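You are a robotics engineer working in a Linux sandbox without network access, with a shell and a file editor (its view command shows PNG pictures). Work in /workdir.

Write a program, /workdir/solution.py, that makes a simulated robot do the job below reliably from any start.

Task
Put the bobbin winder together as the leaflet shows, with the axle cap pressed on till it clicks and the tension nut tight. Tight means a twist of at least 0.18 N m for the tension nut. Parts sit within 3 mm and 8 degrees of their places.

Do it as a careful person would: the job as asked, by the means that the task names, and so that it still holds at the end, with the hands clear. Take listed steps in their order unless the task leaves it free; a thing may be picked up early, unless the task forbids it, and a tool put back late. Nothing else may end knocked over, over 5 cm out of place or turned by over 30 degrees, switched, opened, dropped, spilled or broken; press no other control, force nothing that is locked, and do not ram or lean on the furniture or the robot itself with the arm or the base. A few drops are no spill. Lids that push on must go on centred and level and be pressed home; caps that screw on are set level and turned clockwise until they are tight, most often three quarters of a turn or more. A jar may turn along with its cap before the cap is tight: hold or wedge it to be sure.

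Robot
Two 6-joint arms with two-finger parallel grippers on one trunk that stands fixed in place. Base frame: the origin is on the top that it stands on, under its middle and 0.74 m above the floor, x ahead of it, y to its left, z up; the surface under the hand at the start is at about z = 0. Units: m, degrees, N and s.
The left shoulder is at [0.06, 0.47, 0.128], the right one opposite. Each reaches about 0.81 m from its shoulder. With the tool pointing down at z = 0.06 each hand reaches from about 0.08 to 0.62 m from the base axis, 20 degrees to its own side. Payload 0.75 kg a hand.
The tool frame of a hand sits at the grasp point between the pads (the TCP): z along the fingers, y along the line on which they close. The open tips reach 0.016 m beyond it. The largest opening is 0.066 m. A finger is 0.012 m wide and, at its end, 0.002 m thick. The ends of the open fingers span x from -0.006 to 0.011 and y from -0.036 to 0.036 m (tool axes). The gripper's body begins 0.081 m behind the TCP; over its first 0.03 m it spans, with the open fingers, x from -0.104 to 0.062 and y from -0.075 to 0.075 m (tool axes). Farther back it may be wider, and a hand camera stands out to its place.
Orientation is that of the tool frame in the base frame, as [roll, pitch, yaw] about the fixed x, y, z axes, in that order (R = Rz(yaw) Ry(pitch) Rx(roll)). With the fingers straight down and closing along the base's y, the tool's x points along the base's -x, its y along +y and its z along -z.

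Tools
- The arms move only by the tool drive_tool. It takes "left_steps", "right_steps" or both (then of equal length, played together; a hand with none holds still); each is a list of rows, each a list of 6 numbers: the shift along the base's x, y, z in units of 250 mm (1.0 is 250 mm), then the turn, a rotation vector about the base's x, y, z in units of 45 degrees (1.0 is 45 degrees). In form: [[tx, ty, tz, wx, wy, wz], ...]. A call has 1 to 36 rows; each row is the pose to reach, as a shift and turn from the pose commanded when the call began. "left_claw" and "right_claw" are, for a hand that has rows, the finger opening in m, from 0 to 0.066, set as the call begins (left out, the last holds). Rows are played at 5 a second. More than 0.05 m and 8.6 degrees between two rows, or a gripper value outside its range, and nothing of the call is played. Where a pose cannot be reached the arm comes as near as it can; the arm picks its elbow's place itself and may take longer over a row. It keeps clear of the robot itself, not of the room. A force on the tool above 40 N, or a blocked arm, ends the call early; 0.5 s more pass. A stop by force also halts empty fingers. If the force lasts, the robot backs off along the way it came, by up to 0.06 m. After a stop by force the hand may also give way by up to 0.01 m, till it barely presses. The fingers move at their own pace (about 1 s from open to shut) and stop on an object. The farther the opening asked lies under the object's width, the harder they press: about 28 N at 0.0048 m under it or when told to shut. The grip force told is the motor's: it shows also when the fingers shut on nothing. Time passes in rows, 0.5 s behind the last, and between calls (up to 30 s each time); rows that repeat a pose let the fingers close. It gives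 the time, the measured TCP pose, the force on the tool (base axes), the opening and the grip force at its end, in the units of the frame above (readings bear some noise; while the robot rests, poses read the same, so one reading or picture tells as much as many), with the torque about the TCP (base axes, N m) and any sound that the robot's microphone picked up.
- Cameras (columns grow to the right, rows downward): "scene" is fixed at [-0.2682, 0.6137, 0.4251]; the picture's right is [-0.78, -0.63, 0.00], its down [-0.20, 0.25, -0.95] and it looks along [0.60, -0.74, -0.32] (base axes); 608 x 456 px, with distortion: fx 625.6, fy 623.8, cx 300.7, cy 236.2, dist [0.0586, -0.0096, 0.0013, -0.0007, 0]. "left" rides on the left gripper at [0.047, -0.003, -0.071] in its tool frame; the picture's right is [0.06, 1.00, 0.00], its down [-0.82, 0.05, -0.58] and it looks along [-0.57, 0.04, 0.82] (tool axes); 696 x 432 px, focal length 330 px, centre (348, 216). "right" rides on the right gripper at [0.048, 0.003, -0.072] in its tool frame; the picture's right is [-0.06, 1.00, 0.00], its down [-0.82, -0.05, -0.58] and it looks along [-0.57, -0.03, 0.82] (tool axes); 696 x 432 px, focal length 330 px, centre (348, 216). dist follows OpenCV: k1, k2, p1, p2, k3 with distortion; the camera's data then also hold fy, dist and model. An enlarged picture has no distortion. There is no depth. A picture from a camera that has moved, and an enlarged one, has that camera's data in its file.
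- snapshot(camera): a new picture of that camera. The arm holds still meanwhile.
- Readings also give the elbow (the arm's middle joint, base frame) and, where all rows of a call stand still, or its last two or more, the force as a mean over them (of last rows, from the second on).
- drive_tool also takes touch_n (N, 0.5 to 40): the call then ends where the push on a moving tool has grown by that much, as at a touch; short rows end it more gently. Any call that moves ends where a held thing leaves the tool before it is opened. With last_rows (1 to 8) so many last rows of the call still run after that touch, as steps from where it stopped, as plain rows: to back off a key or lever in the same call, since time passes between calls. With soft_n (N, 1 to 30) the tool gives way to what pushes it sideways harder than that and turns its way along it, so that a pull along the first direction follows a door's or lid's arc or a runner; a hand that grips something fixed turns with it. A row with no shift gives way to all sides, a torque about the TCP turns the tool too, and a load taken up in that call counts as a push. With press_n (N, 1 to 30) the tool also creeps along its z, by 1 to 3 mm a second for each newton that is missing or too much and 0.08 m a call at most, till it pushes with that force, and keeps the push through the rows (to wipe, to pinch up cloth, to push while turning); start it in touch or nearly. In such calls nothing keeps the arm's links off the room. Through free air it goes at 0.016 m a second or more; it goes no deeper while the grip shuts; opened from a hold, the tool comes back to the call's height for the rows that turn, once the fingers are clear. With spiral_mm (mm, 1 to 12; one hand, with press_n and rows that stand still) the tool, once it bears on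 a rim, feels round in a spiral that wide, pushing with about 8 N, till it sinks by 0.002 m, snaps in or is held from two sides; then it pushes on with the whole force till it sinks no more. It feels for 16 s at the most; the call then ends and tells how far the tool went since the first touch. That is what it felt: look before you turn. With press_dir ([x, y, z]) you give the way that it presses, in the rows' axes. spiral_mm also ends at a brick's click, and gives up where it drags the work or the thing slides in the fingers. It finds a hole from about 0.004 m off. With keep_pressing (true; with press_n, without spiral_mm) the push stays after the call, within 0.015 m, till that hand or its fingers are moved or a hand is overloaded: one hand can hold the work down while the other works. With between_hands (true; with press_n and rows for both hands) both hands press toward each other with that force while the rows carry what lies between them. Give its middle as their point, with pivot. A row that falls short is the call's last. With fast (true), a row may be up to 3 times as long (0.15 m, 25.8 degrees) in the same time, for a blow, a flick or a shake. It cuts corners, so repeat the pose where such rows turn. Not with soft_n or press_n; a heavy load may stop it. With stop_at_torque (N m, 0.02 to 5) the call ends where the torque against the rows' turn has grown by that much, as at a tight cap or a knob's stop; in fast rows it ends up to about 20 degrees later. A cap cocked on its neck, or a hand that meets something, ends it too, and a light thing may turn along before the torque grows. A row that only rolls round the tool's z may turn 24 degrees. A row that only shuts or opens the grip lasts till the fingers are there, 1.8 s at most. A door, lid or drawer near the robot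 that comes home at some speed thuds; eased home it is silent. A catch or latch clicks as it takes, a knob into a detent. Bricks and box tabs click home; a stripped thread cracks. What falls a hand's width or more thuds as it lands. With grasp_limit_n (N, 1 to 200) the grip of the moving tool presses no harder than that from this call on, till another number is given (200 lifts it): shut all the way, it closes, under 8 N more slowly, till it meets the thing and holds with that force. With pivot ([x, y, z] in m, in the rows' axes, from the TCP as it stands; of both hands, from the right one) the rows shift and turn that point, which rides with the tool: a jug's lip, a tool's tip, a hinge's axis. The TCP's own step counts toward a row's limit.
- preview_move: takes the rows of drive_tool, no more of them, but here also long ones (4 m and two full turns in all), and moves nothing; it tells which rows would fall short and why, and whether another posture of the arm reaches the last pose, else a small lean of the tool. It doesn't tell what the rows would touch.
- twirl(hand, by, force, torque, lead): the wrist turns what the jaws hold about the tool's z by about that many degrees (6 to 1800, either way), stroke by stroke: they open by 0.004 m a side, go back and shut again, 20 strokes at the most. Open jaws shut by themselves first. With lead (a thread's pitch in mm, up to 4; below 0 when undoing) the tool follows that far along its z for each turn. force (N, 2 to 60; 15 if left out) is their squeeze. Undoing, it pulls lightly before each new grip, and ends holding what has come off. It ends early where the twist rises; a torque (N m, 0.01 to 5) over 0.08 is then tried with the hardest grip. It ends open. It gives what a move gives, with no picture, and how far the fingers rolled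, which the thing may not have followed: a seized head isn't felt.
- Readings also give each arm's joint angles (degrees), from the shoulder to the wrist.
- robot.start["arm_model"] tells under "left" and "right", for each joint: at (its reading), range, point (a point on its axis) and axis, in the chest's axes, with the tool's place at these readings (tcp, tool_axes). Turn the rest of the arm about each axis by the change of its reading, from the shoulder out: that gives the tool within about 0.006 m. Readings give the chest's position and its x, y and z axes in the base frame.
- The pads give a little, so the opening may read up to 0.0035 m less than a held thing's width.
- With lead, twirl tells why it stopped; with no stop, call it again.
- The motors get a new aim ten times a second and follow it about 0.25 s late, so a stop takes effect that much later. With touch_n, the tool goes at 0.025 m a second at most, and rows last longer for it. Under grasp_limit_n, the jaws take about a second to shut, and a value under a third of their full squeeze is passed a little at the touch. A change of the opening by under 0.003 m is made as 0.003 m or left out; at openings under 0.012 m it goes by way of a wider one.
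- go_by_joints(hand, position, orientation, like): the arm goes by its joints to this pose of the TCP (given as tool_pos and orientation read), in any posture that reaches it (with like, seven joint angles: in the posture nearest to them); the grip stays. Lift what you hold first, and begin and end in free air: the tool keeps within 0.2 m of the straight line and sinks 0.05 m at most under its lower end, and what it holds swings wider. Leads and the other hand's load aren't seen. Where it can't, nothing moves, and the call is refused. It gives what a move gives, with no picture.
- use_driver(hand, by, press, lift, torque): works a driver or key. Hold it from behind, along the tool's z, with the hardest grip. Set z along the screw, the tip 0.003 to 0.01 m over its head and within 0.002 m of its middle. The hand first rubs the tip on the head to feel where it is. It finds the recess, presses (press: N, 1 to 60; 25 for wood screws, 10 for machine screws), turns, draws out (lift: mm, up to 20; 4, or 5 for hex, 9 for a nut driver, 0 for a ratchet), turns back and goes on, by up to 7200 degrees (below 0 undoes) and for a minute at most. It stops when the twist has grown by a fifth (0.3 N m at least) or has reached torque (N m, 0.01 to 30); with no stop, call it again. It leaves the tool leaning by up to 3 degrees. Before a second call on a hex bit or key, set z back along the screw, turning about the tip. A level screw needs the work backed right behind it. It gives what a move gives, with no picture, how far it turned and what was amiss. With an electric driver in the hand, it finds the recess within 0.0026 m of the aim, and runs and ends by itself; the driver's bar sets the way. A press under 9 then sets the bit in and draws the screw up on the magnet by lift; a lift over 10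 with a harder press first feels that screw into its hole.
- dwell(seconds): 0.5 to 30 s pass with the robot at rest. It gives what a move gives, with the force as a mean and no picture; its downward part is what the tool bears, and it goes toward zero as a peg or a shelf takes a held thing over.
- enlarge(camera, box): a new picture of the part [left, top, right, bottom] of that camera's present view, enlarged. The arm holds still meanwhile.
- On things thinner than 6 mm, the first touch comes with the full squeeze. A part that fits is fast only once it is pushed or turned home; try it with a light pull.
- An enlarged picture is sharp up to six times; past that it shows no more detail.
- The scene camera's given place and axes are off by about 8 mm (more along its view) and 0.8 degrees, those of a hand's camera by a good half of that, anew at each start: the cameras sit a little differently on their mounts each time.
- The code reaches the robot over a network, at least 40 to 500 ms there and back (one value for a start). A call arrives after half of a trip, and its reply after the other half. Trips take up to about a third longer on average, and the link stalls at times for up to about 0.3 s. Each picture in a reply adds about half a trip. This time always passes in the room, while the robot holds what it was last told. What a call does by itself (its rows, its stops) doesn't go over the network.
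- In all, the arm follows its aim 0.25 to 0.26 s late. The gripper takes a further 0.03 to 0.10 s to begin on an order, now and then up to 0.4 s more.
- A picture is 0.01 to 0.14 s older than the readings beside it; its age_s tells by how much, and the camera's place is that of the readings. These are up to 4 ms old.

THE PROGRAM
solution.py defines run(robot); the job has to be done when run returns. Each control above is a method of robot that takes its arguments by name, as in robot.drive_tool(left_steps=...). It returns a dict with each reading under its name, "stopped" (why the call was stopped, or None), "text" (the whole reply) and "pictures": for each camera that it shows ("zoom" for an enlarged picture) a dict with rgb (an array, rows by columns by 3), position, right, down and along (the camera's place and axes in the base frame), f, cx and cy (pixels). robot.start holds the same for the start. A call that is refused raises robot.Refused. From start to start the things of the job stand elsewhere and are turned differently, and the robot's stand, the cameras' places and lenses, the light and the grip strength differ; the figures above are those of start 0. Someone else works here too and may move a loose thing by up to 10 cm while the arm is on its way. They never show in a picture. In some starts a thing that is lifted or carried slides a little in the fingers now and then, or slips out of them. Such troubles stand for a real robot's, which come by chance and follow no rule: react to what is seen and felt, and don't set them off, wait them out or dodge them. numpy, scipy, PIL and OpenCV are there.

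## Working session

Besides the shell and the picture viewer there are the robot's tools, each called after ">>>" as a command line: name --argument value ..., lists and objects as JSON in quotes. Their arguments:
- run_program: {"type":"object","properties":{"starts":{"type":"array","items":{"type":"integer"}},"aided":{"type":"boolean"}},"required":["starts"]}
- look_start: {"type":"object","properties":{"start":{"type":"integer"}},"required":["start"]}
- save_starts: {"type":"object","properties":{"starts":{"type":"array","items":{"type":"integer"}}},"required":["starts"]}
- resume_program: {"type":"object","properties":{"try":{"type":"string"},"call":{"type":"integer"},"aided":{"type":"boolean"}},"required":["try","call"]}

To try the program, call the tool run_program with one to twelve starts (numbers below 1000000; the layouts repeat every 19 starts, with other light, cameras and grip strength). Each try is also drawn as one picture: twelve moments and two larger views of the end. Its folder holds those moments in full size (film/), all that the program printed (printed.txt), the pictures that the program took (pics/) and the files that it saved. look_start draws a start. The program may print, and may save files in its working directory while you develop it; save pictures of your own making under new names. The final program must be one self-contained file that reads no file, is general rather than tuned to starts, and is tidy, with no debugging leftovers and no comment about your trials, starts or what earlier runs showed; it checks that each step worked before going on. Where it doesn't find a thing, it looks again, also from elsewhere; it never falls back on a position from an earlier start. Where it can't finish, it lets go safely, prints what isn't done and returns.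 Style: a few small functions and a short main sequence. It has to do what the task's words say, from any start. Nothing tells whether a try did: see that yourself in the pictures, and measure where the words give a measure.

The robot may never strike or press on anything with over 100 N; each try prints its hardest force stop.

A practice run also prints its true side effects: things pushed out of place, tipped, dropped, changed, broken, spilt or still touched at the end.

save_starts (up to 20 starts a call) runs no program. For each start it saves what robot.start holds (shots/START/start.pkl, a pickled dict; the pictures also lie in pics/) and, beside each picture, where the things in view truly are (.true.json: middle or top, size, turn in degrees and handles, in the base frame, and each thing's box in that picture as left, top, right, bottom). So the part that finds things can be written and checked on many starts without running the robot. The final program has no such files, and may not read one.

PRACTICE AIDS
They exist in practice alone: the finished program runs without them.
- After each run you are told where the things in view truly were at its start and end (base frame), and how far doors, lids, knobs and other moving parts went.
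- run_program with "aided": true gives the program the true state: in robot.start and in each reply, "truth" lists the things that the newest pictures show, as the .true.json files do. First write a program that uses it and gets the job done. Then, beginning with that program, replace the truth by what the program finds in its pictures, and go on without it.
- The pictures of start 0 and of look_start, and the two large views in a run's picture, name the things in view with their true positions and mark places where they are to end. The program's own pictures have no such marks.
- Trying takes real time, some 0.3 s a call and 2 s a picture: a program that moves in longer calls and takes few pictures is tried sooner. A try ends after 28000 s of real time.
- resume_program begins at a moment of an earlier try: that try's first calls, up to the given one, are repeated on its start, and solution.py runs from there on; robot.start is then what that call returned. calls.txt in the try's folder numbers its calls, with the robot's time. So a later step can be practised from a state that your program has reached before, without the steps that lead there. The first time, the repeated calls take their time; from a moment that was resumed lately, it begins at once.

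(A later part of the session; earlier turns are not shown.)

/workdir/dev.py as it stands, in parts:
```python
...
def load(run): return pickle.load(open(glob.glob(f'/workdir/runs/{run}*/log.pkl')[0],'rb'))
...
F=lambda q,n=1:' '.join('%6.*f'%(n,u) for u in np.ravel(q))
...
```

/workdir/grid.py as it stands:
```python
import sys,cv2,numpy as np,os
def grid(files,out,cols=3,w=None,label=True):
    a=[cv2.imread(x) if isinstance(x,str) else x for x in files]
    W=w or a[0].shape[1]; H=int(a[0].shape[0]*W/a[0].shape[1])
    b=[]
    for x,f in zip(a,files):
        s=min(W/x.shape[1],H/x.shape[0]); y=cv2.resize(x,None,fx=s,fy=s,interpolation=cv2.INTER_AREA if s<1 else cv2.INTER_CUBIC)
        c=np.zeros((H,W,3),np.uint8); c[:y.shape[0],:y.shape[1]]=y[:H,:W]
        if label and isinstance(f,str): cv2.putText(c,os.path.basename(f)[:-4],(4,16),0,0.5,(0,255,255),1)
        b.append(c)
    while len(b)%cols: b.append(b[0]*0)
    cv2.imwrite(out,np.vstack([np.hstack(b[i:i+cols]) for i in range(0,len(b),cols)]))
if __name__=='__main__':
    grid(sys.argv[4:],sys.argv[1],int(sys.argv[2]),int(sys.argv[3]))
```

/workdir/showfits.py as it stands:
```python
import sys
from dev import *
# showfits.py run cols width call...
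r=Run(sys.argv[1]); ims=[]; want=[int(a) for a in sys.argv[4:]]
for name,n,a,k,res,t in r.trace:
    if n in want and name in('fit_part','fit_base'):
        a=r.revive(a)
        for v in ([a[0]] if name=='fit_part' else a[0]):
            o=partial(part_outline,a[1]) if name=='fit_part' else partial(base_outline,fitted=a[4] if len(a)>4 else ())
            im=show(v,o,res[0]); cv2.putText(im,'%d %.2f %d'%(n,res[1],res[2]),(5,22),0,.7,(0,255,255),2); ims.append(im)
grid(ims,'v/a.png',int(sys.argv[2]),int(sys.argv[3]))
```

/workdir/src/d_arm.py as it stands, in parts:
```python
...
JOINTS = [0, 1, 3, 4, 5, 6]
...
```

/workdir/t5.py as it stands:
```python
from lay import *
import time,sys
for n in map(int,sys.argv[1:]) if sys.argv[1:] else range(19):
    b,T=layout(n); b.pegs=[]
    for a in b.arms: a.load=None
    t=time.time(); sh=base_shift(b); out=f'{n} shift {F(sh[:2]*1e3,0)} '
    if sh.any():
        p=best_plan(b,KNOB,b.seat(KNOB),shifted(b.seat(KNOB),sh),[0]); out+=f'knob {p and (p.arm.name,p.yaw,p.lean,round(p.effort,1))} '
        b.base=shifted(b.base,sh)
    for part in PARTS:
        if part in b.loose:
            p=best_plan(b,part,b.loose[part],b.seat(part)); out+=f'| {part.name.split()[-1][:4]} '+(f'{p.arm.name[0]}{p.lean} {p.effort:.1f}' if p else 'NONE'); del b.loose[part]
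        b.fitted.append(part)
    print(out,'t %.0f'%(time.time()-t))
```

```bash
cd /workdir && cat > extra.py <<'EOF'
from dev import *
import sys
st,log,tr=load(sys.argv[1])
for i,(c,k,r) in enumerate(log,1):
    ex=[l for l in r['text'].splitlines() if not l.startswith(('left_','right_','chest','clock','left joints','right joints')) and c=='drive_tool']
    if ex: print(i,r['clock'],ex)
EOF
python3 extra.py 026 | cut -c1-330; cat > calls.py <<'EOF'
from dev import *
import sys
st,log,tr=load(sys.argv[1]); want=sys.argv[4:] 
for i in range(int(sys.argv[2]),int(sys.argv[3])+1):
    n,k,r=log[i-1]
    T=[(t['name'].split()[-1],F(np.array(t['centre'])*1e3,0).split(),t['yaw'],t['tilt']) for t in r.get('truth',[]) if t['name'].split()[-1] in want]
    T=' '.join('%s %s y%d t%d'%(a,','.join(b),c,d) for a,b,c,d in T)
    if n=='drive_tool':
        h='left' if 'left_steps' in k else 'right'; rows=np.array(k[h+'_steps'])
        print(i,h[0],len(rows),*(' '.join(x.split()) for x in (F(rows[-1,:3]*250),'|',F(rows[-1,3:]*45),'| p',F(np.array(r[h+'_tool_pos'])*1e3),'| j',F(np.array(r[h+'_joint angles'])[JOINTS]),'| F',F(r[h+'_ft_force'],0))),'T',r[h+'_wrist_torque'][2],'g',r[h+'_finger_gap'],T)
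    else: print(i,n,T)
EOF
python3 calls.py 026 284 310 nut base
```

```text
1 4.6 ['head pan, tilt: [1.5, 57.6]']
2 11.3 ['head pan, tilt: [1.5, 57.6]']
3 13.1 ['head pan, tilt: [1.5, 57.6]']
5 15.2 ['head pan, tilt: [1.5, 57.6]']
7 17.9 ['head pan, tilt: [1.5, 57.6]']
9 20.1 ['head pan, tilt: [1.5, 57.6]']
11 26.3 ['head pan, tilt: [1.5, 57.6]']
13 30.9 ['head pan, tilt: [1.5, 57.6]']
15 35.5 ['head pan, tilt: [1.5, 57.6]']
17 40.1 ['head pan, tilt: [1.5, 57.6]']
18 44.7 ['head pan, tilt: [1.5, 57.6]']
20 46.8 ['head pan, tilt: [1.5, 57.6]']
22 49.5 ['head pan, tilt: [1.5, 57.6]']
24 51.7 ['head pan, tilt: [1.5, 57.6]']
26 55.4 ['head pan, tilt: [1.5, 57.6]']
28 60.0 ['head pan, tilt: [1.5, 57.6]']
30 64.6 ['head pan, tilt: [1.5, 57.6]']
32 69.6 ['head pan, tilt: [1.5, 57.6]']
33 73.8 ['head pan, tilt: [1.5, 57.6]']
34 77.6 ['head pan, tilt: [1.5, 57.6]']
37 80.6 ['head pan, tilt: [1.5, 57.6]']
38 81.5 ['head pan, tilt: [1.5, 57.6]']
39 83.0 ['head pan, tilt: [1.5, 57.6]']
40 87.0 ['head pan, tilt: [1.5, 57.6]']
41 88.2 ['head pan, tilt: [1.5, 57.6]']
42 89.5 ['head pan, tilt: [1.5, 57.6]']
43 91.5 ['head pan, tilt: [1.5, 57.6]']
44 93.1 ['head pan, tilt: [1.5, 57.6]']
47 96.4 ['head pan, tilt: [1.5, 57.6]']
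48 100.0 ['head pan, tilt: [1.5, 57.6]']
49 104.8 ['head pan, tilt: [1.5, 57.6]']
51 106.9 ['head pan, tilt: [1.5, 57.6]']
53 108.4 ['head pan, tilt: [1.5, 57.6]']
54 109.4 ['head pan, tilt: [1.5, 57.6]']
55 110.9 ['head pan, tilt: [1.5, 57.6]']
56 112.8 ['head pan, tilt: [1.5, 57.6]']
58 118.7 ['head pan, tilt: [1.5, 57.6]']
62 121.9 ['head pan, tilt: [1.5, 57.6]']
64 123.5 ['head pan, tilt: [1.5, 57.6]']
65 124.4 ['head pan, tilt: [1.5, 57.6]']
66 125.3 ['head pan, tilt: [1.5, 57.6]']
67 126.3 ['head pan, tilt: [1.5, 57.6]']
68 127.2 ['head pan, tilt: [1.5, 57.6]']
69 128.3 ['head pan, tilt: [1.5, 57.6]']
70 129.8 ['head pan, tilt: [1.5, 57.6]']
71 131.4 ['head pan, tilt: [1.5, 57.6]']
72 132.6 ['head pan, tilt: [1.5, 57.6]']
73 133.9 ['head pan, tilt: [1.5, 57.6]']
74 135.9 ['head pan, tilt: [1.5, 57.6]']
75 137.4 ['head pan, tilt: [1.5, 57.6]']
77 139.2 ['head pan, tilt: [1.5, 57.6]']
78 144.4 ['head pan, tilt: [1.5, 57.6]']
80 146.6 ['head pan, tilt: [1.5, 57.6]']
82 148.1 ['head pan, tilt: [1.5, 57.6]']
83 149.6 ['head pan, tilt: [1.5, 57.6]']
84 151.6 ['head pan, tilt: [1.5, 57.6]']
86 155.9 ['head pan, tilt: [1.5, 57.6]']
90 158.4 ['head pan, tilt: [1.5, 57.6]']
91 159.8 ['head pan, tilt: [1.5, 57.6]']
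92 161.5 ['head pan, tilt: [1.5, 57.6]']
93 163.2 ['head pan, tilt: [1.5, 57.6]']
94 167.6 ['head pan, tilt: [1.5, 57.6]']
95 170.9 ['head pan, tilt: [1.5, 57.6]']
96 172.1 ['head pan, tilt: [1.5, 57.6]']
97 173.4 ['head pan, tilt: [1.5, 57.6]']
98 175.4 ['head pan, tilt: [1.5, 57.6]']
99 176.5 ['head pan, tilt: [1.5, 57.6]']
100 177.8 ['head pan, tilt: [1.5, 57.6]']
101 179.6 ['head pan, tilt: [1.5, 57.6]']
102 180.9 ['head pan, tilt: [1.5, 57.6]']
103 183.5 ['head pan, tilt: [1.5, 57.6]']
105 185.9 ['head pan, tilt: [1.5, 57.6]']
107 187.4 ['head pan, tilt: [1.5, 57.6]']
108 188.4 ['head pan, tilt: [1.5, 57.6]']
109 189.9 ['head pan, tilt: [1.5, 57.6]']
110 191.9 ['head pan, tilt: [1.5, 57.6]']
112 195.3 ['head pan, tilt: [1.5, 57.6]']
116 198.6 ['head pan, tilt: [1.5, 57.6]']
118 200.1 ['head pan, tilt: [1.5, 57.6]']
119 201.1 ['head pan, tilt: [1.5, 57.6]']
120 202.3 ['head pan, tilt: [1.5, 57.6]']
121 203.2 ['head pan, tilt: [1.5, 57.6]']
122 204.2 ['head pan, tilt: [1.5, 57.6]']
123 205.1 ['head pan, tilt: [1.5, 57.6]']
124 206.5 ['head pan, tilt: [1.5, 57.6]']
125 207.6 ['head pan, tilt: [1.5, 57.6]']
127 209.2 ['head pan, tilt: [1.5, 57.6]']
128 210.2 ['head pan, tilt: [1.5, 57.6]']
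129 211.7 ['head pan, tilt: [1.5, 57.6]']
130 212.9 ['head pan, tilt: [1.5, 57.6]']
132 214.3 ['head pan, tilt: [1.5, 57.6]']
133 215.3 ['head pan, tilt: [1.5, 57.6]']
134 216.2 ['head pan, tilt: [1.5, 57.6]']
135 217.3 ['head pan, tilt: [1.5, 57.6]']
136 218.2 ['head pan, tilt: [1.5, 57.6]']
137 219.1 ['head pan, tilt: [1.5, 57.6]']
138 220.9 ['head pan, tilt: [1.5, 57.6]']
139 222.0 ['head pan, tilt: [1.5, 57.6]']
141 223.5 ['head pan, tilt: [1.5, 57.6]']
142 224.5 ['head pan, tilt: [1.5, 57.6]']
143 225.4 ['head pan, tilt: [1.5, 57.6]']
144 227.2 ['head pan, tilt: [1.5, 57.6]']
145 228.3 ['head pan, tilt: [1.5, 57.6]']
147 229.8 ['head pan, tilt: [1.5, 57.6]']
148 230.8 ['head pan, tilt: [1.5, 57.6]']
149 231.7 ['head pan, tilt: [1.5, 57.6]']
150 232.6 ['head pan, tilt: [1.5, 57.6]']
151 233.8 ['head pan, tilt: [1.5, 57.6]']
152 234.7 ['head pan, tilt: [1.5, 57.6]']
153 236.1 ['head pan, tilt: [1.5, 57.6]']
154 238.6 ['head pan, tilt: [1.5, 57.6]']
155 239.8 ['head pan, tilt: [1.5, 57.6]']
156 241.1 ['head pan, tilt: [1.5, 57.6]']
157 243.1 ['head pan, tilt: [1.5, 57.6]']
158 244.6 ['head pan, tilt: [1.5, 57.6]']
160 246.5 ['head pan, tilt: [1.5, 57.6]']
161 253.3 ['head pan, tilt: [1.5, 57.6]']
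162 255.0 ['head pan, tilt: [1.5, 57.6]']
164 257.1 ['head pan, tilt: [1.5, 57.6]']
166 258.6 ['head pan, tilt: [1.5, 57.6]']
167 259.5 ['head pan, tilt: [1.5, 57.6]']
168 261.0 ['head pan, tilt: [1.5, 57.6]']
169 263.0 ['head pan, tilt: [1.5, 57.6]']
171 270.4 ['head pan, tilt: [1.5, 57.6]']
172 272.5 ['head pan, tilt: [1.5, 57.6]']
176 275.7 ['head pan, tilt: [1.5, 57.6]']
178 277.2 ['head pan, tilt: [1.5, 57.6]']
179 278.2 ['head pan, tilt: [1.5, 57.6]']
180 279.1 ['head pan, tilt: [1.5, 57.6]']
181 280.1 ['head pan, tilt: [1.5, 57.6]']
182 281.0 ['head pan, tilt: [1.5, 57.6]']
183 282.6 ['head pan, tilt: [1.5, 57.6]']
184 283.7 ['head pan, tilt: [1.5, 57.6]']
186 285.9 ['head pan, tilt: [1.5, 57.6]']
187 287.3 ['head pan, tilt: [1.5, 57.6]']
188 288.4 ['head pan, tilt: [1.5, 57.6]']
189 289.8 ['head pan, tilt: [1.5, 57.6]', 'heard: snap']
190 291.7 ['head pan, tilt: [1.5, 57.6]']
191 293.3 ['head pan, tilt: [1.5, 57.6]']
193 294.9 ['head pan, tilt: [1.5, 57.6]']
194 296.4 ['head pan, tilt: [1.5, 57.6]']
195 297.5 ['head pan, tilt: [1.5, 57.6]']
196 298.5 ['head pan, tilt: [1.5, 57.6]']
197 299.4 ['head pan, tilt: [1.5, 57.6]']
198 301.0 ['head pan, tilt: [1.5, 57.6]']
199 302.1 ['head pan, tilt: [1.5, 57.6]']
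200 304.0 ['head pan, tilt: [1.5, 57.6]']
201 305.7 ['head pan, tilt: [1.5, 57.6]']
202 309.7 ['head pan, tilt: [1.5, 57.6]']
203 315.7 ['head pan, tilt: [1.5, 57.6]']
205 317.8 ['head pan, tilt: [1.5, 57.6]']
207 319.2 ['head pan, tilt: [1.5, 57.6]']
208 320.8 ['head pan, tilt: [1.5, 57.6]']
209 322.8 ['head pan, tilt: [1.5, 57.6]']
211 325.9 ['head pan, tilt: [1.5, 57.6]']
215 329.1 ['head pan, tilt: [1.5, 57.6]']
217 330.5 ['head pan, tilt: [1.5, 57.6]']
218 331.5 ['head pan, tilt: [1.5, 57.6]']
219 332.4 ['head pan, tilt: [1.5, 57.6]']
220 333.6 ['head pan, tilt: [1.5, 57.6]']
221 334.5 ['head pan, tilt: [1.5, 57.6]']
222 336.1 ['head pan, tilt: [1.5, 57.6]']
223 337.6 ['head pan, tilt: [1.5, 57.6]']
224 338.8 ['head pan, tilt: [1.5, 57.6]']
225 340.1 ['head pan, tilt: [1.5, 57.6]']
226 342.1 ['head pan, tilt: [1.5, 57.6]']
227 343.6 ['head pan, tilt: [1.5, 57.6]']
229 350.1 ['head pan, tilt: [1.5, 57.6]']
233 352.6 ['head pan, tilt: [1.5, 57.6]']
234 356.5 ['head pan, tilt: [1.5, 57.6]']
236 358.6 ['head pan, tilt: [1.5, 57.6]']
238 360.0 ['head pan, tilt: [1.5, 57.6]']
239 361.0 ['head pan, tilt: [1.5, 57.6]']
240 361.9 ['head pan, tilt: [1.5, 57.6]']
241 363.4 ['head pan, tilt: [1.5, 57.6]']
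242 365.4 ['head pan, tilt: [1.5, 57.6]']
244 370.6 ['head pan, tilt: [1.5, 57.6]']
248 373.8 ['head pan, tilt: [1.5, 57.6]']
250 375.2 ['head pan, tilt: [1.5, 57.6]']
251 376.2 ['head pan, tilt: [1.5, 57.6]']
252 377.1 ['head pan, tilt: [1.5, 57.6]']
253 378.0 ['head pan, tilt: [1.5, 57.6]']
254 379.0 ['head pan, tilt: [1.5, 57.6]']
255 380.0 ['head pan, tilt: [1.5, 57.6]']
256 381.5 ['head pan, tilt: [1.5, 57.6]']
257 382.9 ['head pan, tilt: [1.5, 57.6]']
258 384.0 ['head pan, tilt: [1.5, 57.6]']
259 385.4 ['head pan, tilt: [1.5, 57.6]']
260 387.5 ['head pan, tilt: [1.5, 57.6]']
261 389.1 ['head pan, tilt: [1.5, 57.6]']
263 390.9 ['head pan, tilt: [1.5, 57.6]']
264 395.1 ['head pan, tilt: [1.5, 57.6]']
266 397.2 ['head pan, tilt: [1.5, 57.6]']
268 398.7 ['head pan, tilt: [1.5, 57.6]']
269 400.2 ['head pan, tilt: [1.5, 57.6]']
270 402.2 ['head pan, tilt: [1.5, 57.6]']
272 409.7 ['head pan, tilt: [1.5, 57.6]']
273 416.1 ['head pan, tilt: [1.5, 57.6]']
277 419.3 ['head pan, tilt: [1.5, 57.6]']
279 420.8 ['head pan, tilt: [1.5, 57.6]']
280 421.9 ['head pan, tilt: [1.5, 57.6]']
281 422.9 ['head pan, tilt: [1.5, 57.6]']
282 424.5 ['head pan, tilt: [1.5, 57.6]']
283 425.6 ['head pan, tilt: [1.5, 57.6]']
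284 426.7 ['head pan, tilt: [1.5, 57.6]']
285 428.1 ['head pan, tilt: [1.5, 57.6]']
286 429.9 ['head pan, tilt: [1.5, 57.6]']
287 431.6 ['head pan, tilt: [1.5, 57.6]']
289 433.3 ['head pan, tilt: [1.5, 57.6]']
290 438.8 ['head pan, tilt: [1.5, 57.6]']
293 440.7 ["left hand out of reach, approached as far as the arm can: row 2 (row 2: the arm would meet the robot's body; short by 0.003 m and 0.0 degrees)", 'head pan, tilt: [1.5, 57.6]']
294 441.8 ["left hand out of reach, approached as far as the arm can: row 2 (row 2: the arm would meet the robot's body; short by 0.009 m and 0.0 degrees)", 'head pan, tilt: [1.5, 57.6]']
295 442.8 ["left hand out of reach, approached as far as the arm can: row 1 (row 1: the arm would meet the robot's body; short by 0.015 m and 0.0 degrees)", 'head pan, tilt: [1.5, 57.6]']
296 444.0 ["left hand out of reach, approached as far as the arm can: row 2 (row 2: the arm would meet the robot's body; short by 0.004 m and 0.0 degrees)", 'head pan, tilt: [1.5, 57.6]']
297 445.3 ["left hand out of reach, approached as far as the arm can: row 3 (row 3: the arm would meet the robot's body; short by 0.012 m and 0.0 degrees)", 'head pan, tilt: [1.5, 57.6]']
298 446.9 ["left hand out of reach, approached as far as the arm can: row 4 (row 4: the arm would meet the robot's body; short by 0.004 m and 0.0 degrees)", 'head pan, tilt: [1.5, 57.6]']
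299 448.1 ["left hand out of reach, approached as far as the arm can: row 2 (row 2: the arm would meet the robot's body; short by 0.004 m and 0.0 degrees)", 'head pan, tilt: [1.5, 57.6]']
300 451.2 ['head pan, tilt: [1.5, 57.6]']
301 452.4 ["left hand out of reach, approached as far as the arm can: row 2 (row 2: the arm would meet the robot's body; short by 0.001 m and 10.0 degrees)", 'head pan, tilt: [1.5, 57.6]']
302 453.9 ['head pan, tilt: [1.5, 57.6]']
303 456.9 ['head pan, tilt: [1.5, 57.6]']
304 458.6 ['head pan, tilt: [1.5, 57.6]']
305 460.4 ['head pan, tilt: [1.5, 57.6]']
306 463.4 ['head pan, tilt: [1.5, 57.6]']
307 464.7 ['head pan, tilt: [1.5, 57.6]']
308 466.5 ['head pan, tilt: [1.5, 57.6]']
309 467.6 ['head pan, tilt: [1.5, 57.6]']
310 468.9 ['head pan, tilt: [1.5, 57.6]']
311 470.7 ['head pan, tilt: [1.5, 57.6]']
312 472.3 ['head pan, tilt: [1.5, 57.6]']
313 474.6 ["left hand out of reach, approached as far as the arm can: row 6 (row 6: the arm would meet the robot's body; short by 0.0 m and 8.0 degrees)", 'head pan, tilt: [1.5, 57.6]']
314 475.9 ['head pan, tilt: [1.5, 57.6]']
315 477.2 ["left hand out of reach, approached as far as the arm can: row 3 (row 3: the arm would meet the robot's body; short by 0.003 m and 9.0 degrees)", 'head pan, tilt: [1.5, 57.6]']
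316 478.4 ['head pan, tilt: [1.5, 57.6]']
317 479.7 ['head pan, tilt: [1.5, 57.6]']
318 481.5 ['head pan, tilt: [1.5, 57.6]']
319 483.1 ['head pan, tilt: [1.5, 57.6]']
320 486.1 ['head pan, tilt: [1.5, 57.6]']
322 488.3 ['head pan, tilt: [1.5, 57.6]']
324 491.0 ['head pan, tilt: [1.5, 57.6]']
326 493.3 ['head pan, tilt: [1.5, 57.6]']
328 498.1 ['head pan, tilt: [1.5, 57.6]']
329 502.7 ['head pan, tilt: [1.5, 57.6]']
331 504.9 ['head pan, tilt: [1.5, 57.6]']
333 507.6 ['head pan, tilt: [1.5, 57.6]']
335 509.8 ['head pan, tilt: [1.5, 57.6]']
337 511.7 ['head pan, tilt: [1.5, 57.6]']
338 516.3 ['head pan, tilt: [1.5, 57.6]']
339 521.3 ['head pan, tilt: [1.5, 57.6]']
341 524.2 ['head pan, tilt: [1.5, 57.6]']
343 525.8 ['head pan, tilt: [1.5, 57.6]']
344 526.9 ['head pan, tilt: [1.5, 57.6]']
345 527.9 ['head pan, tilt: [1.5, 57.6]']
346 528.8 ['head pan, tilt: [1.5, 57.6]']
347 530.4 ['head pan, tilt: [1.5, 57.6]']
348 532.3 ['head pan, tilt: [1.5, 57.6]']
350 534.9 ['head pan, tilt: [1.5, 57.6]']
354 538.2 ['head pan, tilt: [1.5, 57.6]']
356 539.8 ['head pan, tilt: [1.5, 57.6]']
357 540.8 ['head pan, tilt: [1.5, 57.6]']
358 541.8 ['head pan, tilt: [1.5, 57.6]']
359 542.7 ['head pan, tilt: [1.5, 57.6]']
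360 543.9 ['head pan, tilt: [1.5, 57.6]']
361 545.0 ['head pan, tilt: [1.5, 57.6]']
362 546.5 ['head pan, tilt: [1.5, 57.6]']
363 547.9 ['head pan, tilt: [1.5, 57.6]']
364 549.1 ['head pan, tilt: [1.5, 57.6]']
365 551.2 ['head pan, tilt: [1.5, 57.6]']
366 553.2 ['head pan, tilt: [1.5, 57.6]']
367 554.9 ['head pan, tilt: [1.5, 57.6]']
369 556.6 ['head pan, tilt: [1.5, 57.6]']
370 561.9 ['head pan, tilt: [1.5, 57.6]']
373 564.0 ["left hand out of reach, approached as far as the arm can: row 3 (row 3: the arm would meet the robot's body; short by 0.007 m and 1.0 degrees)", 'head pan, tilt: [1.5, 57.6]']
374 565.1 ["left hand out of reach, approached as far as the arm can: row 2 (row 2: the arm would meet the robot's body; short by 0.009 m and 1.0 degrees)", 'head pan, tilt: [1.5, 57.6]']
375 566.3 ["left hand out of reach, approached as far as the arm can: row 2 (row 2: the arm would meet the robot's body; short by 0.007 m and 1.0 degrees)", 'head pan, tilt: [1.5, 57.6]']
376 567.5 ["left hand out of reach, approached as far as the arm can: row 2 (row 2: the arm would meet the robot's body; short by 0.006 m and 1.0 degrees)", 'head pan, tilt: [1.5, 57.6]']
377 568.6 ["left hand out of reach, approached as far as the arm can: row 2 (row 2: the arm would meet the robot's body; short by 0.006 m and 1.0 degrees)", 'head pan, tilt: [1.5, 57.6]']
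378 570.0 ['head pan, tilt: [1.5, 57.6]']
379 571.3 ['head pan, tilt: [1.5, 57.6]']
380 574.5 ['head pan, tilt: [1.5, 57.6]']
381 576.0 ["left hand out of reach, approached as far as the arm can: row 4 (row 4: the arm would meet the robot's body; short by 0.0 m and 9.0 degrees)", 'head pan, tilt: [1.5, 57.6]']
382 577.5 ['head pan, tilt: [1.5, 57.6]']
383 582.8 ['head pan, tilt: [1.5, 57.6]', 'stops so far: 1', "stopped in row 17 (left hand): the arm was blocked (arm near the robot's body); the commanded pose is now the measured one"]
384 583.7 ['head pan, tilt: [1.5, 57.6]', 'stops so far: 1']
385 584.7 ['head pan, tilt: [1.5, 57.6]', 'stops so far: 1']
386 585.8 ['head pan, tilt: [1.5, 57.6]', 'stops so far: 1']
387 586.8 ['head pan, tilt: [1.5, 57.6]', 'stops so far: 1']
388 587.7 ['head pan, tilt: [1.5, 57.6]', 'stops so far: 1']
389 588.8 ['head pan, tilt: [1.5, 57.6]', 'stops so far: 1']
390 589.8 ['head pan, tilt: [1.5, 57.6]', 'stops so far: 1']
391 590.7 ['head pan, tilt: [1.5, 57.6]', 'stops so far: 1']
392 591.7 ['head pan, tilt: [1.5, 57.6]', 'stops so far: 1']
393 592.6 ['head pan, tilt: [1.5, 57.6]', 'stops so far: 1']
394 594.6 ["left hand out of reach, approached as far as the arm can: row 1 (row 1: the arm would meet the robot's body; short by 0.007 m and 1.0 degrees)", 'head pan, tilt: [1.5, 57.6]', 'stops so far: 1']
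< truncated lines 295-343 >
....5, 57.6]', 'stops so far: 1']
466 714.9 ['head pan, tilt: [1.5, 57.6]', 'stops so far: 1']
468 718.3 ['head pan, tilt: [1.5, 57.6]', 'stops so far: 1']
470 720.0 ['head pan, tilt: [1.5, 57.6]', 'stops so far: 1']
471 720.9 ['head pan, tilt: [1.5, 57.6]', 'stops so far: 1']
472 721.9 ['head pan, tilt: [1.5, 57.6]', 'stops so far: 1']
473 722.8 ['head pan, tilt: [1.5, 57.6]', 'stops so far: 1']
474 723.8 ['head pan, tilt: [1.5, 57.6]', 'stops so far: 1']
475 724.7 ['head pan, tilt: [1.5, 57.6]', 'stops so far: 1']
476 726.3 ['head pan, tilt: [1.5, 57.6]', 'stops so far: 1']
477 728.2 ['head pan, tilt: [1.5, 57.6]', 'stops so far: 1']
479 733.0 ['head pan, tilt: [1.5, 57.6]', 'stops so far: 1']
483 736.3 ['head pan, tilt: [1.5, 57.6]', 'stops so far: 1']
485 737.9 ['head pan, tilt: [1.5, 57.6]', 'stops so far: 1']
486 738.9 ['head pan, tilt: [1.5, 57.6]', 'stops so far: 1']
487 739.8 ['head pan, tilt: [1.5, 57.6]', 'stops so far: 1']
488 740.8 ['head pan, tilt: [1.5, 57.6]', 'stops so far: 1']
489 741.7 ['head pan, tilt: [1.5, 57.6]', 'stops so far: 1']
490 742.7 ['head pan, tilt: [1.5, 57.6]', 'stops so far: 1']
491 744.2 ['head pan, tilt: [1.5, 57.6]', 'stops so far: 1']
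492 745.4 ['head pan, tilt: [1.5, 57.6]', 'stops so far: 1']
494 747.0 ['head pan, tilt: [1.5, 57.6]', 'stops so far: 1']
495 748.0 ['head pan, tilt: [1.5, 57.6]', 'stops so far: 1']
496 749.5 ['head pan, tilt: [1.5, 57.6]', 'stops so far: 1']
497 750.6 ['head pan, tilt: [1.5, 57.6]', 'stops so far: 1']
498 751.8 ['head pan, tilt: [1.5, 57.6]', 'stops so far: 1']
499 753.1 ['head pan, tilt: [1.5, 57.6]', 'stops so far: 1']
500 755.1 ['head pan, tilt: [1.5, 57.6]', 'stops so far: 1']
501 756.8 ['head pan, tilt: [1.5, 57.6]', 'stops so far: 1']
503 762.6 ['head pan, tilt: [1.5, 57.6]', 'stops so far: 1']
507 769.3 ['head pan, tilt: [1.5, 57.6]', 'stops so far: 1']
511 771.9 ['head pan, tilt: [1.5, 57.6]', 'stops so far: 1']
512 776.5 ['head pan, tilt: [1.5, 57.6]', 'stops so far: 1']
514 778.8 ['head pan, tilt: [1.5, 57.6]', 'stops so far: 1']
516 780.6 ['head pan, tilt: [1.5, 57.6]', 'stops so far: 1']
517 781.6 ['head pan, tilt: [1.5, 57.6]', 'stops so far: 1']
518 782.5 ['head pan, tilt: [1.5, 57.6]', 'stops so far: 1']
519 783.5 ['head pan, tilt: [1.5, 57.6]', 'stops so far: 1']
520 784.5 ['head pan, tilt: [1.5, 57.6]', 'stops so far: 1']
521 785.4 ['head pan, tilt: [1.5, 57.6]', 'stops so far: 1']
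522 787.0 ['head pan, tilt: [1.5, 57.6]', 'stops so far: 1']
523 788.9 ['head pan, tilt: [1.5, 57.6]', 'stops so far: 1']
525 793.1 ['head pan, tilt: [1.5, 57.6]', 'stops so far: 1']
529 796.3 ['head pan, tilt: [1.5, 57.6]', 'stops so far: 1']
531 797.9 ['head pan, tilt: [1.5, 57.6]', 'stops so far: 1']
532 798.9 ['head pan, tilt: [1.5, 57.6]', 'stops so far: 1']
533 799.8 ['head pan, tilt: [1.5, 57.6]', 'stops so far: 1']
534 800.7 ['head pan, tilt: [1.5, 57.6]', 'stops so far: 1']
535 801.7 ['head pan, tilt: [1.5, 57.6]', 'stops so far: 1']
536 802.6 ['head pan, tilt: [1.5, 57.6]', 'stops so far: 1']
537 804.2 ['head pan, tilt: [1.5, 57.6]', 'stops so far: 1']
538 805.4 ['head pan, tilt: [1.5, 57.6]', 'stops so far: 1']
540 806.9 ['head pan, tilt: [1.5, 57.6]', 'stops so far: 1']
541 807.9 ['head pan, tilt: [1.5, 57.6]', 'stops so far: 1']
542 808.8 ['head pan, tilt: [1.5, 57.6]', 'stops so far: 1']
543 809.8 ['head pan, tilt: [1.5, 57.6]', 'stops so far: 1']
544 811.0 ['head pan, tilt: [1.5, 57.6]', 'stops so far: 1']
545 811.9 ['head pan, tilt: [1.5, 57.6]', 'stops so far: 1']
546 813.5 ['head pan, tilt: [1.5, 57.6]', 'stops so far: 1']
547 814.6 ['head pan, tilt: [1.5, 57.6]', 'stops so far: 1']
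549 816.1 ['head pan, tilt: [1.5, 57.6]', 'stops so far: 1']
550 817.0 ['head pan, tilt: [1.5, 57.6]', 'stops so far: 1']
551 818.0 ['head pan, tilt: [1.5, 57.6]', 'stops so far: 1']
552 818.9 ['head pan, tilt: [1.5, 57.6]', 'stops so far: 1']
553 819.9 ['head pan, tilt: [1.5, 57.6]', 'stops so far: 1']
554 820.9 ['head pan, tilt: [1.5, 57.6]', 'stops so far: 1']
555 822.7 ['head pan, tilt: [1.5, 57.6]', 'stops so far: 1']
556 823.8 ['head pan, tilt: [1.5, 57.6]', 'stops so far: 1']
558 825.3 ['head pan, tilt: [1.5, 57.6]', 'stops so far: 1']
559 826.2 ['head pan, tilt: [1.5, 57.6]', 'stops so far: 1']
560 827.2 ['head pan, tilt: [1.5, 57.6]', 'stops so far: 1']
561 828.7 ['head pan, tilt: [1.5, 57.6]', 'stops so far: 1']
562 830.1 ['head pan, tilt: [1.5, 57.6]', 'stops so far: 1']
563 831.2 ['head pan, tilt: [1.5, 57.6]', 'stops so far: 1']
564 832.6 ['head pan, tilt: [1.5, 57.6]', 'stops so far: 1']
565 834.6 ['head pan, tilt: [1.5, 57.6]', 'stops so far: 1']
566 836.3 ['head pan, tilt: [1.5, 57.6]', 'stops so far: 1']
568 842.1 ['head pan, tilt: [1.5, 57.6]', 'stops so far: 1']
572 848.6 ['head pan, tilt: [1.5, 57.6]', 'stops so far: 1']
576 851.1 ['head pan, tilt: [1.5, 57.6]', 'stops so far: 1']
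577 855.3 ['head pan, tilt: [1.5, 57.6]', 'stops so far: 1']
579 857.6 ['head pan, tilt: [1.5, 57.6]', 'stops so far: 1']
581 859.8 ['head pan, tilt: [1.5, 57.6]', 'stops so far: 1']
582 860.7 ['head pan, tilt: [1.5, 57.6]', 'stops so far: 1']
583 861.6 ['head pan, tilt: [1.5, 57.6]', 'stops so far: 1']
584 862.6 ['head pan, tilt: [1.5, 57.6]', 'stops so far: 1']
585 863.5 ['head pan, tilt: [1.5, 57.6]', 'stops so far: 1']
586 864.5 ['head pan, tilt: [1.5, 57.6]', 'stops so far: 1']
587 866.1 ['head pan, tilt: [1.5, 57.6]', 'stops so far: 1']
588 868.0 ['head pan, tilt: [1.5, 57.6]', 'stops so far: 1']
590 872.8 ['head pan, tilt: [1.5, 57.6]', 'stops so far: 1']
594 876.0 ['head pan, tilt: [1.5, 57.6]', 'stops so far: 1']
596 877.7 ['head pan, tilt: [1.5, 57.6]', 'stops so far: 1']
597 878.6 ['head pan, tilt: [1.5, 57.6]', 'stops so far: 1']
598 879.6 ['head pan, tilt: [1.5, 57.6]', 'stops so far: 1']
599 880.5 ['head pan, tilt: [1.5, 57.6]', 'stops so far: 1']
600 881.6 ['head pan, tilt: [1.5, 57.6]', 'stops so far: 1']
601 882.6 ['head pan, tilt: [1.5, 57.6]', 'stops so far: 1']
602 884.1 ['head pan, tilt: [1.5, 57.6]', 'stops so far: 1']
603 885.3 ['head pan, tilt: [1.5, 57.6]', 'stops so far: 1']
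605 886.9 ['head pan, tilt: [1.5, 57.6]', 'stops so far: 1']
606 887.8 ['head pan, tilt: [1.5, 57.6]', 'stops so far: 1']
607 888.8 ['head pan, tilt: [1.5, 57.6]', 'stops so far: 1']
608 889.7 ['head pan, tilt: [1.5, 57.6]', 'stops so far: 1']
609 890.7 ['head pan, tilt: [1.5, 57.6]', 'stops so far: 1']
610 891.6 ['head pan, tilt: [1.5, 57.6]', 'stops so far: 1']
611 893.1 ['head pan, tilt: [1.5, 57.6]', 'stops so far: 1']
612 894.3 ['head pan, tilt: [1.5, 57.6]', 'stops so far: 1']
613 895.5 ['head pan, tilt: [1.5, 57.6]', 'stops so far: 1']
614 896.8 ['head pan, tilt: [1.5, 57.6]', 'stops so far: 1']
615 898.8 ['head pan, tilt: [1.5, 57.6]', 'stops so far: 1']
616 901.2 ['head pan, tilt: [1.5, 57.6]', 'stops so far: 1']
618 906.9 ['head pan, tilt: [1.5, 57.6]', 'stops so far: 1']
622 913.6 ['head pan, tilt: [1.5, 57.6]', 'stops so far: 1']
626 916.2 ['head pan, tilt: [1.5, 57.6]', 'stops so far: 1']
627 920.8 ['head pan, tilt: [1.5, 57.6]', 'stops so far: 1']
629 923.2 ['head pan, tilt: [1.5, 57.6]', 'stops so far: 1']
631 925.0 ['head pan, tilt: [1.5, 57.6]', 'stops so far: 1']
632 925.9 ['head pan, tilt: [1.5, 57.6]', 'stops so far: 1']
633 926.9 ['head pan, tilt: [1.5, 57.6]', 'stops so far: 1']
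634 927.9 ['head pan, tilt: [1.5, 57.6]', 'stops so far: 1']
635 928.9 ['head pan, tilt: [1.5, 57.6]', 'stops so far: 1']
636 929.8 ['head pan, tilt: [1.5, 57.6]', 'stops so far: 1']
637 931.4 ['head pan, tilt: [1.5, 57.6]', 'stops so far: 1']
638 933.4 ['head pan, tilt: [1.5, 57.6]', 'stops so far: 1']
640 938.1 ['head pan, tilt: [1.5, 57.6]', 'stops so far: 1']
644 941.3 ['head pan, tilt: [1.5, 57.6]', 'stops so far: 1']
646 943.0 ['head pan, tilt: [1.5, 57.6]', 'stops so far: 1']
647 943.9 ['head pan, tilt: [1.5, 57.6]', 'stops so far: 1']
648 944.8 ['head pan, tilt: [1.5, 57.6]', 'stops so far: 1']
649 945.8 ['head pan, tilt: [1.5, 57.6]', 'stops so far: 1']
650 947.0 ['head pan, tilt: [1.5, 57.6]', 'stops so far: 1']
651 947.9 ['head pan, tilt: [1.5, 57.6]', 'stops so far: 1']
652 950.1 ['head pan, tilt: [1.5, 57.6]', 'stops so far: 1']
653 951.4 ['head pan, tilt: [1.5, 57.6]', 'stops so far: 1']
654 952.5 ['head pan, tilt: [1.5, 57.6]', 'stops so far: 1']
655 955.2 ['head pan, tilt: [1.5, 57.6]', 'stops so far: 1']
656 957.1 ['head pan, tilt: [1.5, 57.6]', 'stops so far: 1']
657 958.9 ['head pan, tilt: [1.5, 57.6]', 'stops so far: 1']
659 964.6 ['head pan, tilt: [1.5, 57.6]', 'stops so far: 1']
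663 971.4 ['head pan, tilt: [1.5, 57.6]', 'stops so far: 1']
667 974.3 ['head pan, tilt: [1.5, 57.6]', 'stops so far: 1']
668 979.0 ['head pan, tilt: [1.5, 57.6]', 'stops so far: 1']
670 981.3 ['head pan, tilt: [1.5, 57.6]', 'stops so far: 1']
672 983.2 ['head pan, tilt: [1.5, 57.6]', 'stops so far: 1']
673 984.2 ['head pan, tilt: [1.5, 57.6]', 'stops so far: 1']
674 985.1 ['head pan, tilt: [1.5, 57.6]', 'stops so far: 1']
675 986.1 ['head pan, tilt: [1.5, 57.6]', 'stops so far: 1']
676 987.1 ['head pan, tilt: [1.5, 57.6]', 'stops so far: 1']
677 988.0 ['head pan, tilt: [1.5, 57.6]', 'stops so far: 1']
678 989.6 ['head pan, tilt: [1.5, 57.6]', 'stops so far: 1']
679 991.6 ['head pan, tilt: [1.5, 57.6]', 'stops so far: 1']
681 996.3 ['head pan, tilt: [1.5, 57.6]', 'stops so far: 1']
685 999.3 ['head pan, tilt: [1.5, 57.6]', 'stops so far: 1']
687 1001.0 ['head pan, tilt: [1.5, 57.6]', 'stops so far: 1']
688 1001.9 ['head pan, tilt: [1.5, 57.6]', 'stops so far: 1']
689 1002.9 ['head pan, tilt: [1.5, 57.6]', 'stops so far: 1']
690 1003.8 ['head pan, tilt: [1.5, 57.6]', 'stops so far: 1']
691 1004.8 ['head pan, tilt: [1.5, 57.6]', 'stops so far: 1']
692 1005.7 ['head pan, tilt: [1.5, 57.6]', 'stops so far: 1']
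693 1007.3 ['head pan, tilt: [1.5, 57.6]', 'stops so far: 1']
694 1008.4 ['head pan, tilt: [1.5, 57.6]', 'stops so far: 1']
696 1009.9 ['head pan, tilt: [1.5, 57.6]', 'stops so far: 1']
697 1011.0 ['head pan, tilt: [1.5, 57.6]', 'stops so far: 1']
698 1011.9 ['head pan, tilt: [1.5, 57.6]', 'stops so far: 1']
699 1012.8 ['head pan, tilt: [1.5, 57.6]', 'stops so far: 1']
700 1013.8 ['head pan, tilt: [1.5, 57.6]', 'stops so far: 1']
701 1014.7 ['head pan, tilt: [1.5, 57.6]', 'stops so far: 1']
702 1016.7 ['head pan, tilt: [1.5, 57.6]', 'stops so far: 1']
703 1017.9 ['head pan, tilt: [1.5, 57.6]', 'stops so far: 1']
704 1019.0 ['head pan, tilt: [1.5, 57.6]', 'stops so far: 1']
705 1021.7 ['head pan, tilt: [1.5, 57.6]', 'stops so far: 1']
706 1023.4 ['head pan, tilt: [1.5, 57.6]', 'stops so far: 1']
707 1025.0 ['head pan, tilt: [1.5, 57.6]', 'stops so far: 1']
709 1030.8 ['head pan, tilt: [1.5, 57.6]', 'stops so far: 1']
713 1037.4 ['head pan, tilt: [1.5, 57.6]', 'stops so far: 1']
284 l 2 0.8 -1.0 4.6 | -0.7 -0.1 0.2 | p 154.4 59.6 79.4 | j 68.6 26.9 83.9 18.1 85.5 -137.7 | F -4 6 -2 T 0.04 g 0.025 base 224,50,42 y-38 t0 nut 156,63,65 y-142 t0
285 l 2 0.1 -0.1 -0.1 | 0.0 0.0 -0.0 | p 154.7 58.4 79.2 | j 68.6 26.9 83.9 18.2 85.2 -137.7 | F 0 -0 0 T 0.04 g 0.036 base 224,50,42 y-38 t0 nut 156,63,65 y-142 t0
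286 l 5 0.6 -2.2 58.2 | -1.4 -0.5 0.2 | p 155.1 57.9 127.6 | j 68.5 24.4 78.5 18.2 92.9 -135.7 | F -0 -1 -5 T -0.07 g 0.036 base 224,50,42 y-38 t0 nut 156,63,65 y-142 t0
287 l 2 0.1 -0.1 -0.1 | 0.0 0.0 -0.0 | p 155.3 57.0 129.3 | j 68.5 24.2 78.4 18.2 92.8 -135.4 | F 2 -4 -4 T -0.07 g 0.066 base 224,50,42 y-38 t0 nut 156,63,65 y-142 t0
288 enlarge base 224,50,42 y-38 t0 nut 156,63,65 y-142 t0
289 l 2 0.5 -0.3 -0.2 | -0.1 -0.1 -0.0 | p 155.3 57.1 130.4 | j 68.5 24.1 78.2 18.2 93.0 -135.4 | F -0 1 -3 T 0.06 g 0.038 base 224,50,42 y-38 t0 nut 156,63,65 y-142 t0
290 l 23 -5.0 5.3 13.7 | 16.1 -15.6 111.2 | p 154.4 60.1 145.9 | j 76.5 12.3 89.7 1.2 76.5 -13.6 | F 3 -10 1 T -0.1 g 0.038 base 224,50,42 y-38 t0 nut 156,63,65 y-142 t0
291 snapshot base 224,50,42 y-38 t0 nut 156,63,65 y-142 t0
292 enlarge base 224,50,42 y-38 t0 nut 156,63,65 y-142 t0
293 l 6 -0.2 0.4 -75.7 | 1.5 0.0 0.0 | p 153.9 61.5 126.8 | j 76.5 13.0 92.6 1.2 73.1 -13.7 | F -0 -1 3 T 0.08 g 0.038 base 224,50,42 y-38 t0 nut 156,63,65 y-142 t0
294 l 4 -0.7 3.0 -35.0 | 0.2 -0.2 0.0 | p 153.8 61.3 126.0 | j 76.5 13.1 92.7 1.2 73.0 -13.7 | F 1 -1 3 T 0.03 g 0.038 base 224,50,42 y-38 t0 nut 156,63,65 y-142 t0
295 l 4 -0.7 3.2 -19.6 | 0.1 -0.2 -0.0 | p 153.7 61.8 125.8 | j 76.5 13.1 92.7 1.2 73.1 -13.7 | F -1 2 2 T 0.02 g 0.038 base 224,50,42 y-38 t0 nut 156,63,65 y-142 t0
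296 l 4 -2.6 3.7 -19.4 | -0.1 0.2 0.3 | p 152.9 62.2 132.1 | j 76.5 13.1 91.4 1.4 75.1 -13.6 | F 1 -2 1 T -0.09 g 0.038 base 224,50,42 y-38 t0 nut 156,63,65 y-142 t0
297 l 4 -1.3 5.7 -21.0 | -1.3 -0.5 -0.1 | p 153.0 58.9 134.9 | j 76.6 13.1 90.9 1.5 74.8 -13.4 | F 4 -8 1 T -0.08 g 0.038 base 224,50,42 y-38 t0 nut 156,63,65 y-142 t0
298 l 4 -2.0 9.8 -22.0 | 0.1 -0.2 -0.3 | p 150.9 67.9 113.3 | j 76.6 12.5 95.9 1.5 70.3 -13.4 | F 3 -10 -1 T 0.11 g 0.038 base 224,50,42 y-38 t0 nut 156,63,65 y-142 t0
299 l 3 -0.5 4.3 -25.2 | 0.1 -0.3 -0.4 | p 149.9 70.5 106.0 | j 76.6 12.3 97.7 1.5 68.4 -13.5 | F 3 -8 0 T 0.1 g 0.038 base 224,50,42 y-38 t0 nut 156,63,65 y-142 t0
300 l 12 5.5 -3.3 -10.8 | -2.1 4.7 88.0 | p 155.6 68.1 95.0 | j 76.6 12.4 100.0 -0.1 63.9 74.3 | F 2 -7 -0 T -0.04 g 0.038 base 224,50,42 y-38 t0 nut 156,63,65 y-142 t0
301 l 11 0.0 0.1 -0.0 | -1.5 4.9 80.1 | p 156.1 69.1 94.6 | j 76.6 12.3 100.1 -0.2 63.9 79.1 | F 2 -6 -2 T -0.07 g 0.038 base 224,50,42 y-38 t0 nut 156,63,65 y-142 t0
302 l 2 0.0 -0.1 0.0 | -0.0 -0.0 -0.0 | p 156.1 69.0 94.7 | j 76.7 12.3 100.1 -0.4 63.9 79.4 | F 2 -5 0 T -0.01 g 0.0 base 224,50,42 y-38 t0 nut 156,63,65 y-142 t0
303 l 11 1.9 2.0 20.4 | 0.4 -7.1 -76.2 | p 152.9 72.7 109.5 | j 76.6 10.3 99.9 0.6 65.7 2.1 | F -1 -2 -5 T 0.11 g 0.0 base 224,50,42 y-38 t0 nut 156,63,65 y-142 t0
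304 l 2 -0.0 -0.0 0.0 | -0.0 -0.0 -0.0 | p 153.3 72.2 111.8 | j 76.5 10.0 99.9 0.6 65.6 2.0 | F 1 -3 -4 T 0.09 g 0.036 base 224,50,42 y-38 t0 nut 156,63,65 y-142 t0
305 l 5 7.1 -26.7 64.8 | -1.7 -0.6 0.2 | p 160.8 45.3 181.4 | j 76.5 10.7 85.4 0.4 77.0 2.3 | F -2 9 -2 T -0.02 g 0.036 base 224,50,42 y-38 t0 nut 156,63,65 y-142 t0
306 l 11 -2.3 0.5 -3.5 | 3.8 -9.1 -76.1 | p 161.9 45.5 178.9 | j 76.4 12.2 83.7 0.1 79.3 -73.7 | F -2 9 -4 T 0.11 g 0.036 base 224,50,42 y-38 t0 nut 156,63,65 y-142 t0
307 l 2 0.1 0.0 -0.0 | -0.0 -0.0 -0.0 | p 162.5 44.8 178.9 | j 76.5 12.2 83.7 0.0 79.1 -73.7 | F -0 2 -0 T 0.1 g 0.046 base 224,50,42 y-38 t0 nut 156,63,65 y-142 t0
308 l 5 6.9 -27.4 32.3 | 2.5 0.5 0.0 | p 169.3 17.4 208.8 | j 76.4 19.9 66.6 0.0 91.1 -74.0 | F -4 11 -4 T 0.1 g 0.046 base 224,50,42 y-38 t0 nut 156,63,65 y-142 t0
309 r 2 1.2 0.9 -0.3 | -0.1 0.0 -0.0 | p 288.8 -373.2 258.1 | j 24.5 -19.3 104.2 -2.0 97.2 -62.3 | F -4 0 -3 T -0.08 g 0.0 base 224,50,42 y-38 t0 nut 156,63,65 y-142 t0
310 r 2 -0.0 0.1 -0.0 | 0.0 -0.0 0.0 | p 288.4 -373.0 257.6 | j 24.5 -19.2 104.2 -1.9 97.5 -62.3 | F -5 -2 -5 T -0.03 g 0.01 base 224,50,42 y-38 t0 nut 156,63,65 y-142 t0
```

```bash
cd /workdir
sed -i "s/'left joints','right joints'))/'left joints','right joints','head pan','stops so far'))/" extra.py; python3 calls.py 026 38 43 base;  python3 calls.py 026 185 199 cap | cut -d'|' -f1,3,5; python3 showfits.py 026 3 520 89 115 214 353 454 458 >/dev/null; python3 - <<'EOF'
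from dev import *
st,log,tr=load('026')
for i in (187,190,198,200,449,454):
    print(i,[(t['name'],t['foot_top_z']) for t in log[i-1][2]['truth'] if t['name'].split()[-1] in('cap','wheel','bobbin','spindle')])
EOF
```

```text
38 l 1 6.0 2.2 -5.9 | -0.2 0.0 1.6 | p 199.8 12.2 51.7 | j 72.5 28.5 83.4 1.4 66.8 3.8 | F 0 -2 3 T -0.11 g 0.026 base 205,15,42 y-24 t0
39 l 2 0.1 0.0 -0.0 | 0.0 0.0 -0.0 | p 197.9 12.2 49.6 | j 72.7 28.5 83.8 1.4 66.3 4.4 | F -1 -3 3 T -0.08 g 0.0055 base 205,15,42 y-24 t0
40 l 16 35.0 43.7 7.7 | -1.2 -0.8 0.1 | p 218.0 48.7 49.3 | j 68.5 23.4 92.4 2.4 62.5 -1.6 | F -3 -14 -3 T 0.04 g 0.0057 base 224,49,42 y-38 t0
41 l 2 -16.4 -8.8 -1.6 | -0.4 0.7 -1.5 | p 218.0 48.6 49.5 | j 68.5 23.4 92.4 2.4 62.5 -1.6 | F -1 1 -3 T -0.01 g 0.0057 base 224,50,42 y-38 t0
42 l 2 0.1 0.0 -0.0 | 0.0 0.0 -0.0 | p 217.7 49.6 49.4 | j 68.5 23.4 92.4 2.4 62.8 -1.6 | F -1 -0 -3 T -0.07 g 0.0257 base 224,50,42 y-38 t0
43 l 6 0.6 -1.6 55.5 | -0.6 -0.2 -0.1 | p 218.8 48.2 98.7 | j 68.4 20.1 87.5 2.2 70.7 -1.2 | F 0 -1 -4 T -0.05 g 0.0257 base 224,50,42 y-38 t0
185 enlarge cap 265,18,82 y8 t0
186 r 5 -0.3 -2.6 -15.1 | p 269.4 12.1 82.3 | F 1 -2 2 T 0.06 g 0.0208 cap 265,18,74 y7 t0
187 r 3 1.2 1.0 -1.9 | p 269.5 12.2 78.3 | F -1 -1 3 T -0.01 g 0.0208 cap 265,18,70 y7 t0
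188 r 2 -0.3 -1.4 4.4 | p 269.5 12.2 78.3 | F -2 -5 -0 T -0.03 g 0.0208 cap 265,18,70 y7 t0
189 r 2 -0.1 0.0 -0.0 | p 269.3 12.2 78.3 | F 0 1 1 T 0.02 g 0.0318 cap 265,18,70 y7 t0
190 r 6 0.0 1.3 61.6 | p 269.3 13.6 129.2 | F -0 -2 -4 T -0.05 g 0.0318 cap 265,18,70 y7 t0
191 r 2 -0.1 0.0 -0.0 | p 269.5 13.9 130.4 | F -0 -2 -4 T 0.0 g 0.0658 cap 265,18,70 y7 t0
192 enlarge cap 265,18,70 y7 t0
193 r 2 0.5 -0.1 0.1 | p 269.8 14.7 130.6 | F 5 13 -0 T -0.01 g 0.0 cap 265,18,70 y7 t0
194 r 3 2.6 -3.3 -13.4 | p 270.5 13.0 123.2 | F 5 14 2 T 0.06 g 0.0 cap 265,18,70 y7 t0
195 r 2 -0.1 -0.6 -36.1 | p 271.3 11.8 97.2 | F 1 2 3 T 0.07 g 0.0 cap 265,18,70 y7 t0
196 r 1 0.2 3.3 3.7 | p 271.7 11.9 96.5 | F -5 -12 -2 T -0.08 g 0.0 cap 265,18,70 y7 t0
197 r 1 -1.5 0.9 -0.2 | p 271.6 12.6 96.3 | F -2 -7 -1 T 0.02 g 0.0 cap 265,18,70 y7 t0
198 r 4 -1.7 -2.4 -15.7 | p 270.8 12.1 93.5 | F 1 7 13 T 0.03 g 0.0 cap 265,18,70 y7 t0
199 r 2 0.3 0.1 12.7 | p 270.8 12.1 93.6 | F 2 6 4 T 0.12 g 0.0 cap 265,18,70 y7 t0
187 [('crank wheel', [0.03, 0.072]), ('tyred spindle', [0.03, 0.071]), ('brass bobbin', [0.014, 0.026]), ('axle cap', [0.062, 0.078])]
190 [('crank wheel', [0.03, 0.072]), ('tyred spindle', [0.03, 0.071]), ('brass bobbin', [0.014, 0.026]), ('axle cap', [0.062, 0.078])]
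198 [('crank wheel', [0.03, 0.072]), ('tyred spindle', [0.03, 0.071]), ('brass bobbin', [0.014, 0.026]), ('axle cap', [0.062, 0.078])]
200 [('crank wheel', [0.03, 0.072]), ('tyred spindle', [0.03, 0.071]), ('brass bobbin', [0.014, 0.026]), ('axle cap', [0.062, 0.078])]
449 [('crank wheel', [0.03, 0.072]), ('tyred spindle', [0.03, 0.072]), ('brass bobbin', [0.063, 0.075]), ('axle cap', [0.062, 0.078])]
454 [('crank wheel', [0.03, 0.072]), ('tyred spindle', [0.03, 0.071]), ('brass bobbin', [0.057, 0.068]), ('axle cap', [0.062, 0.078])]
```

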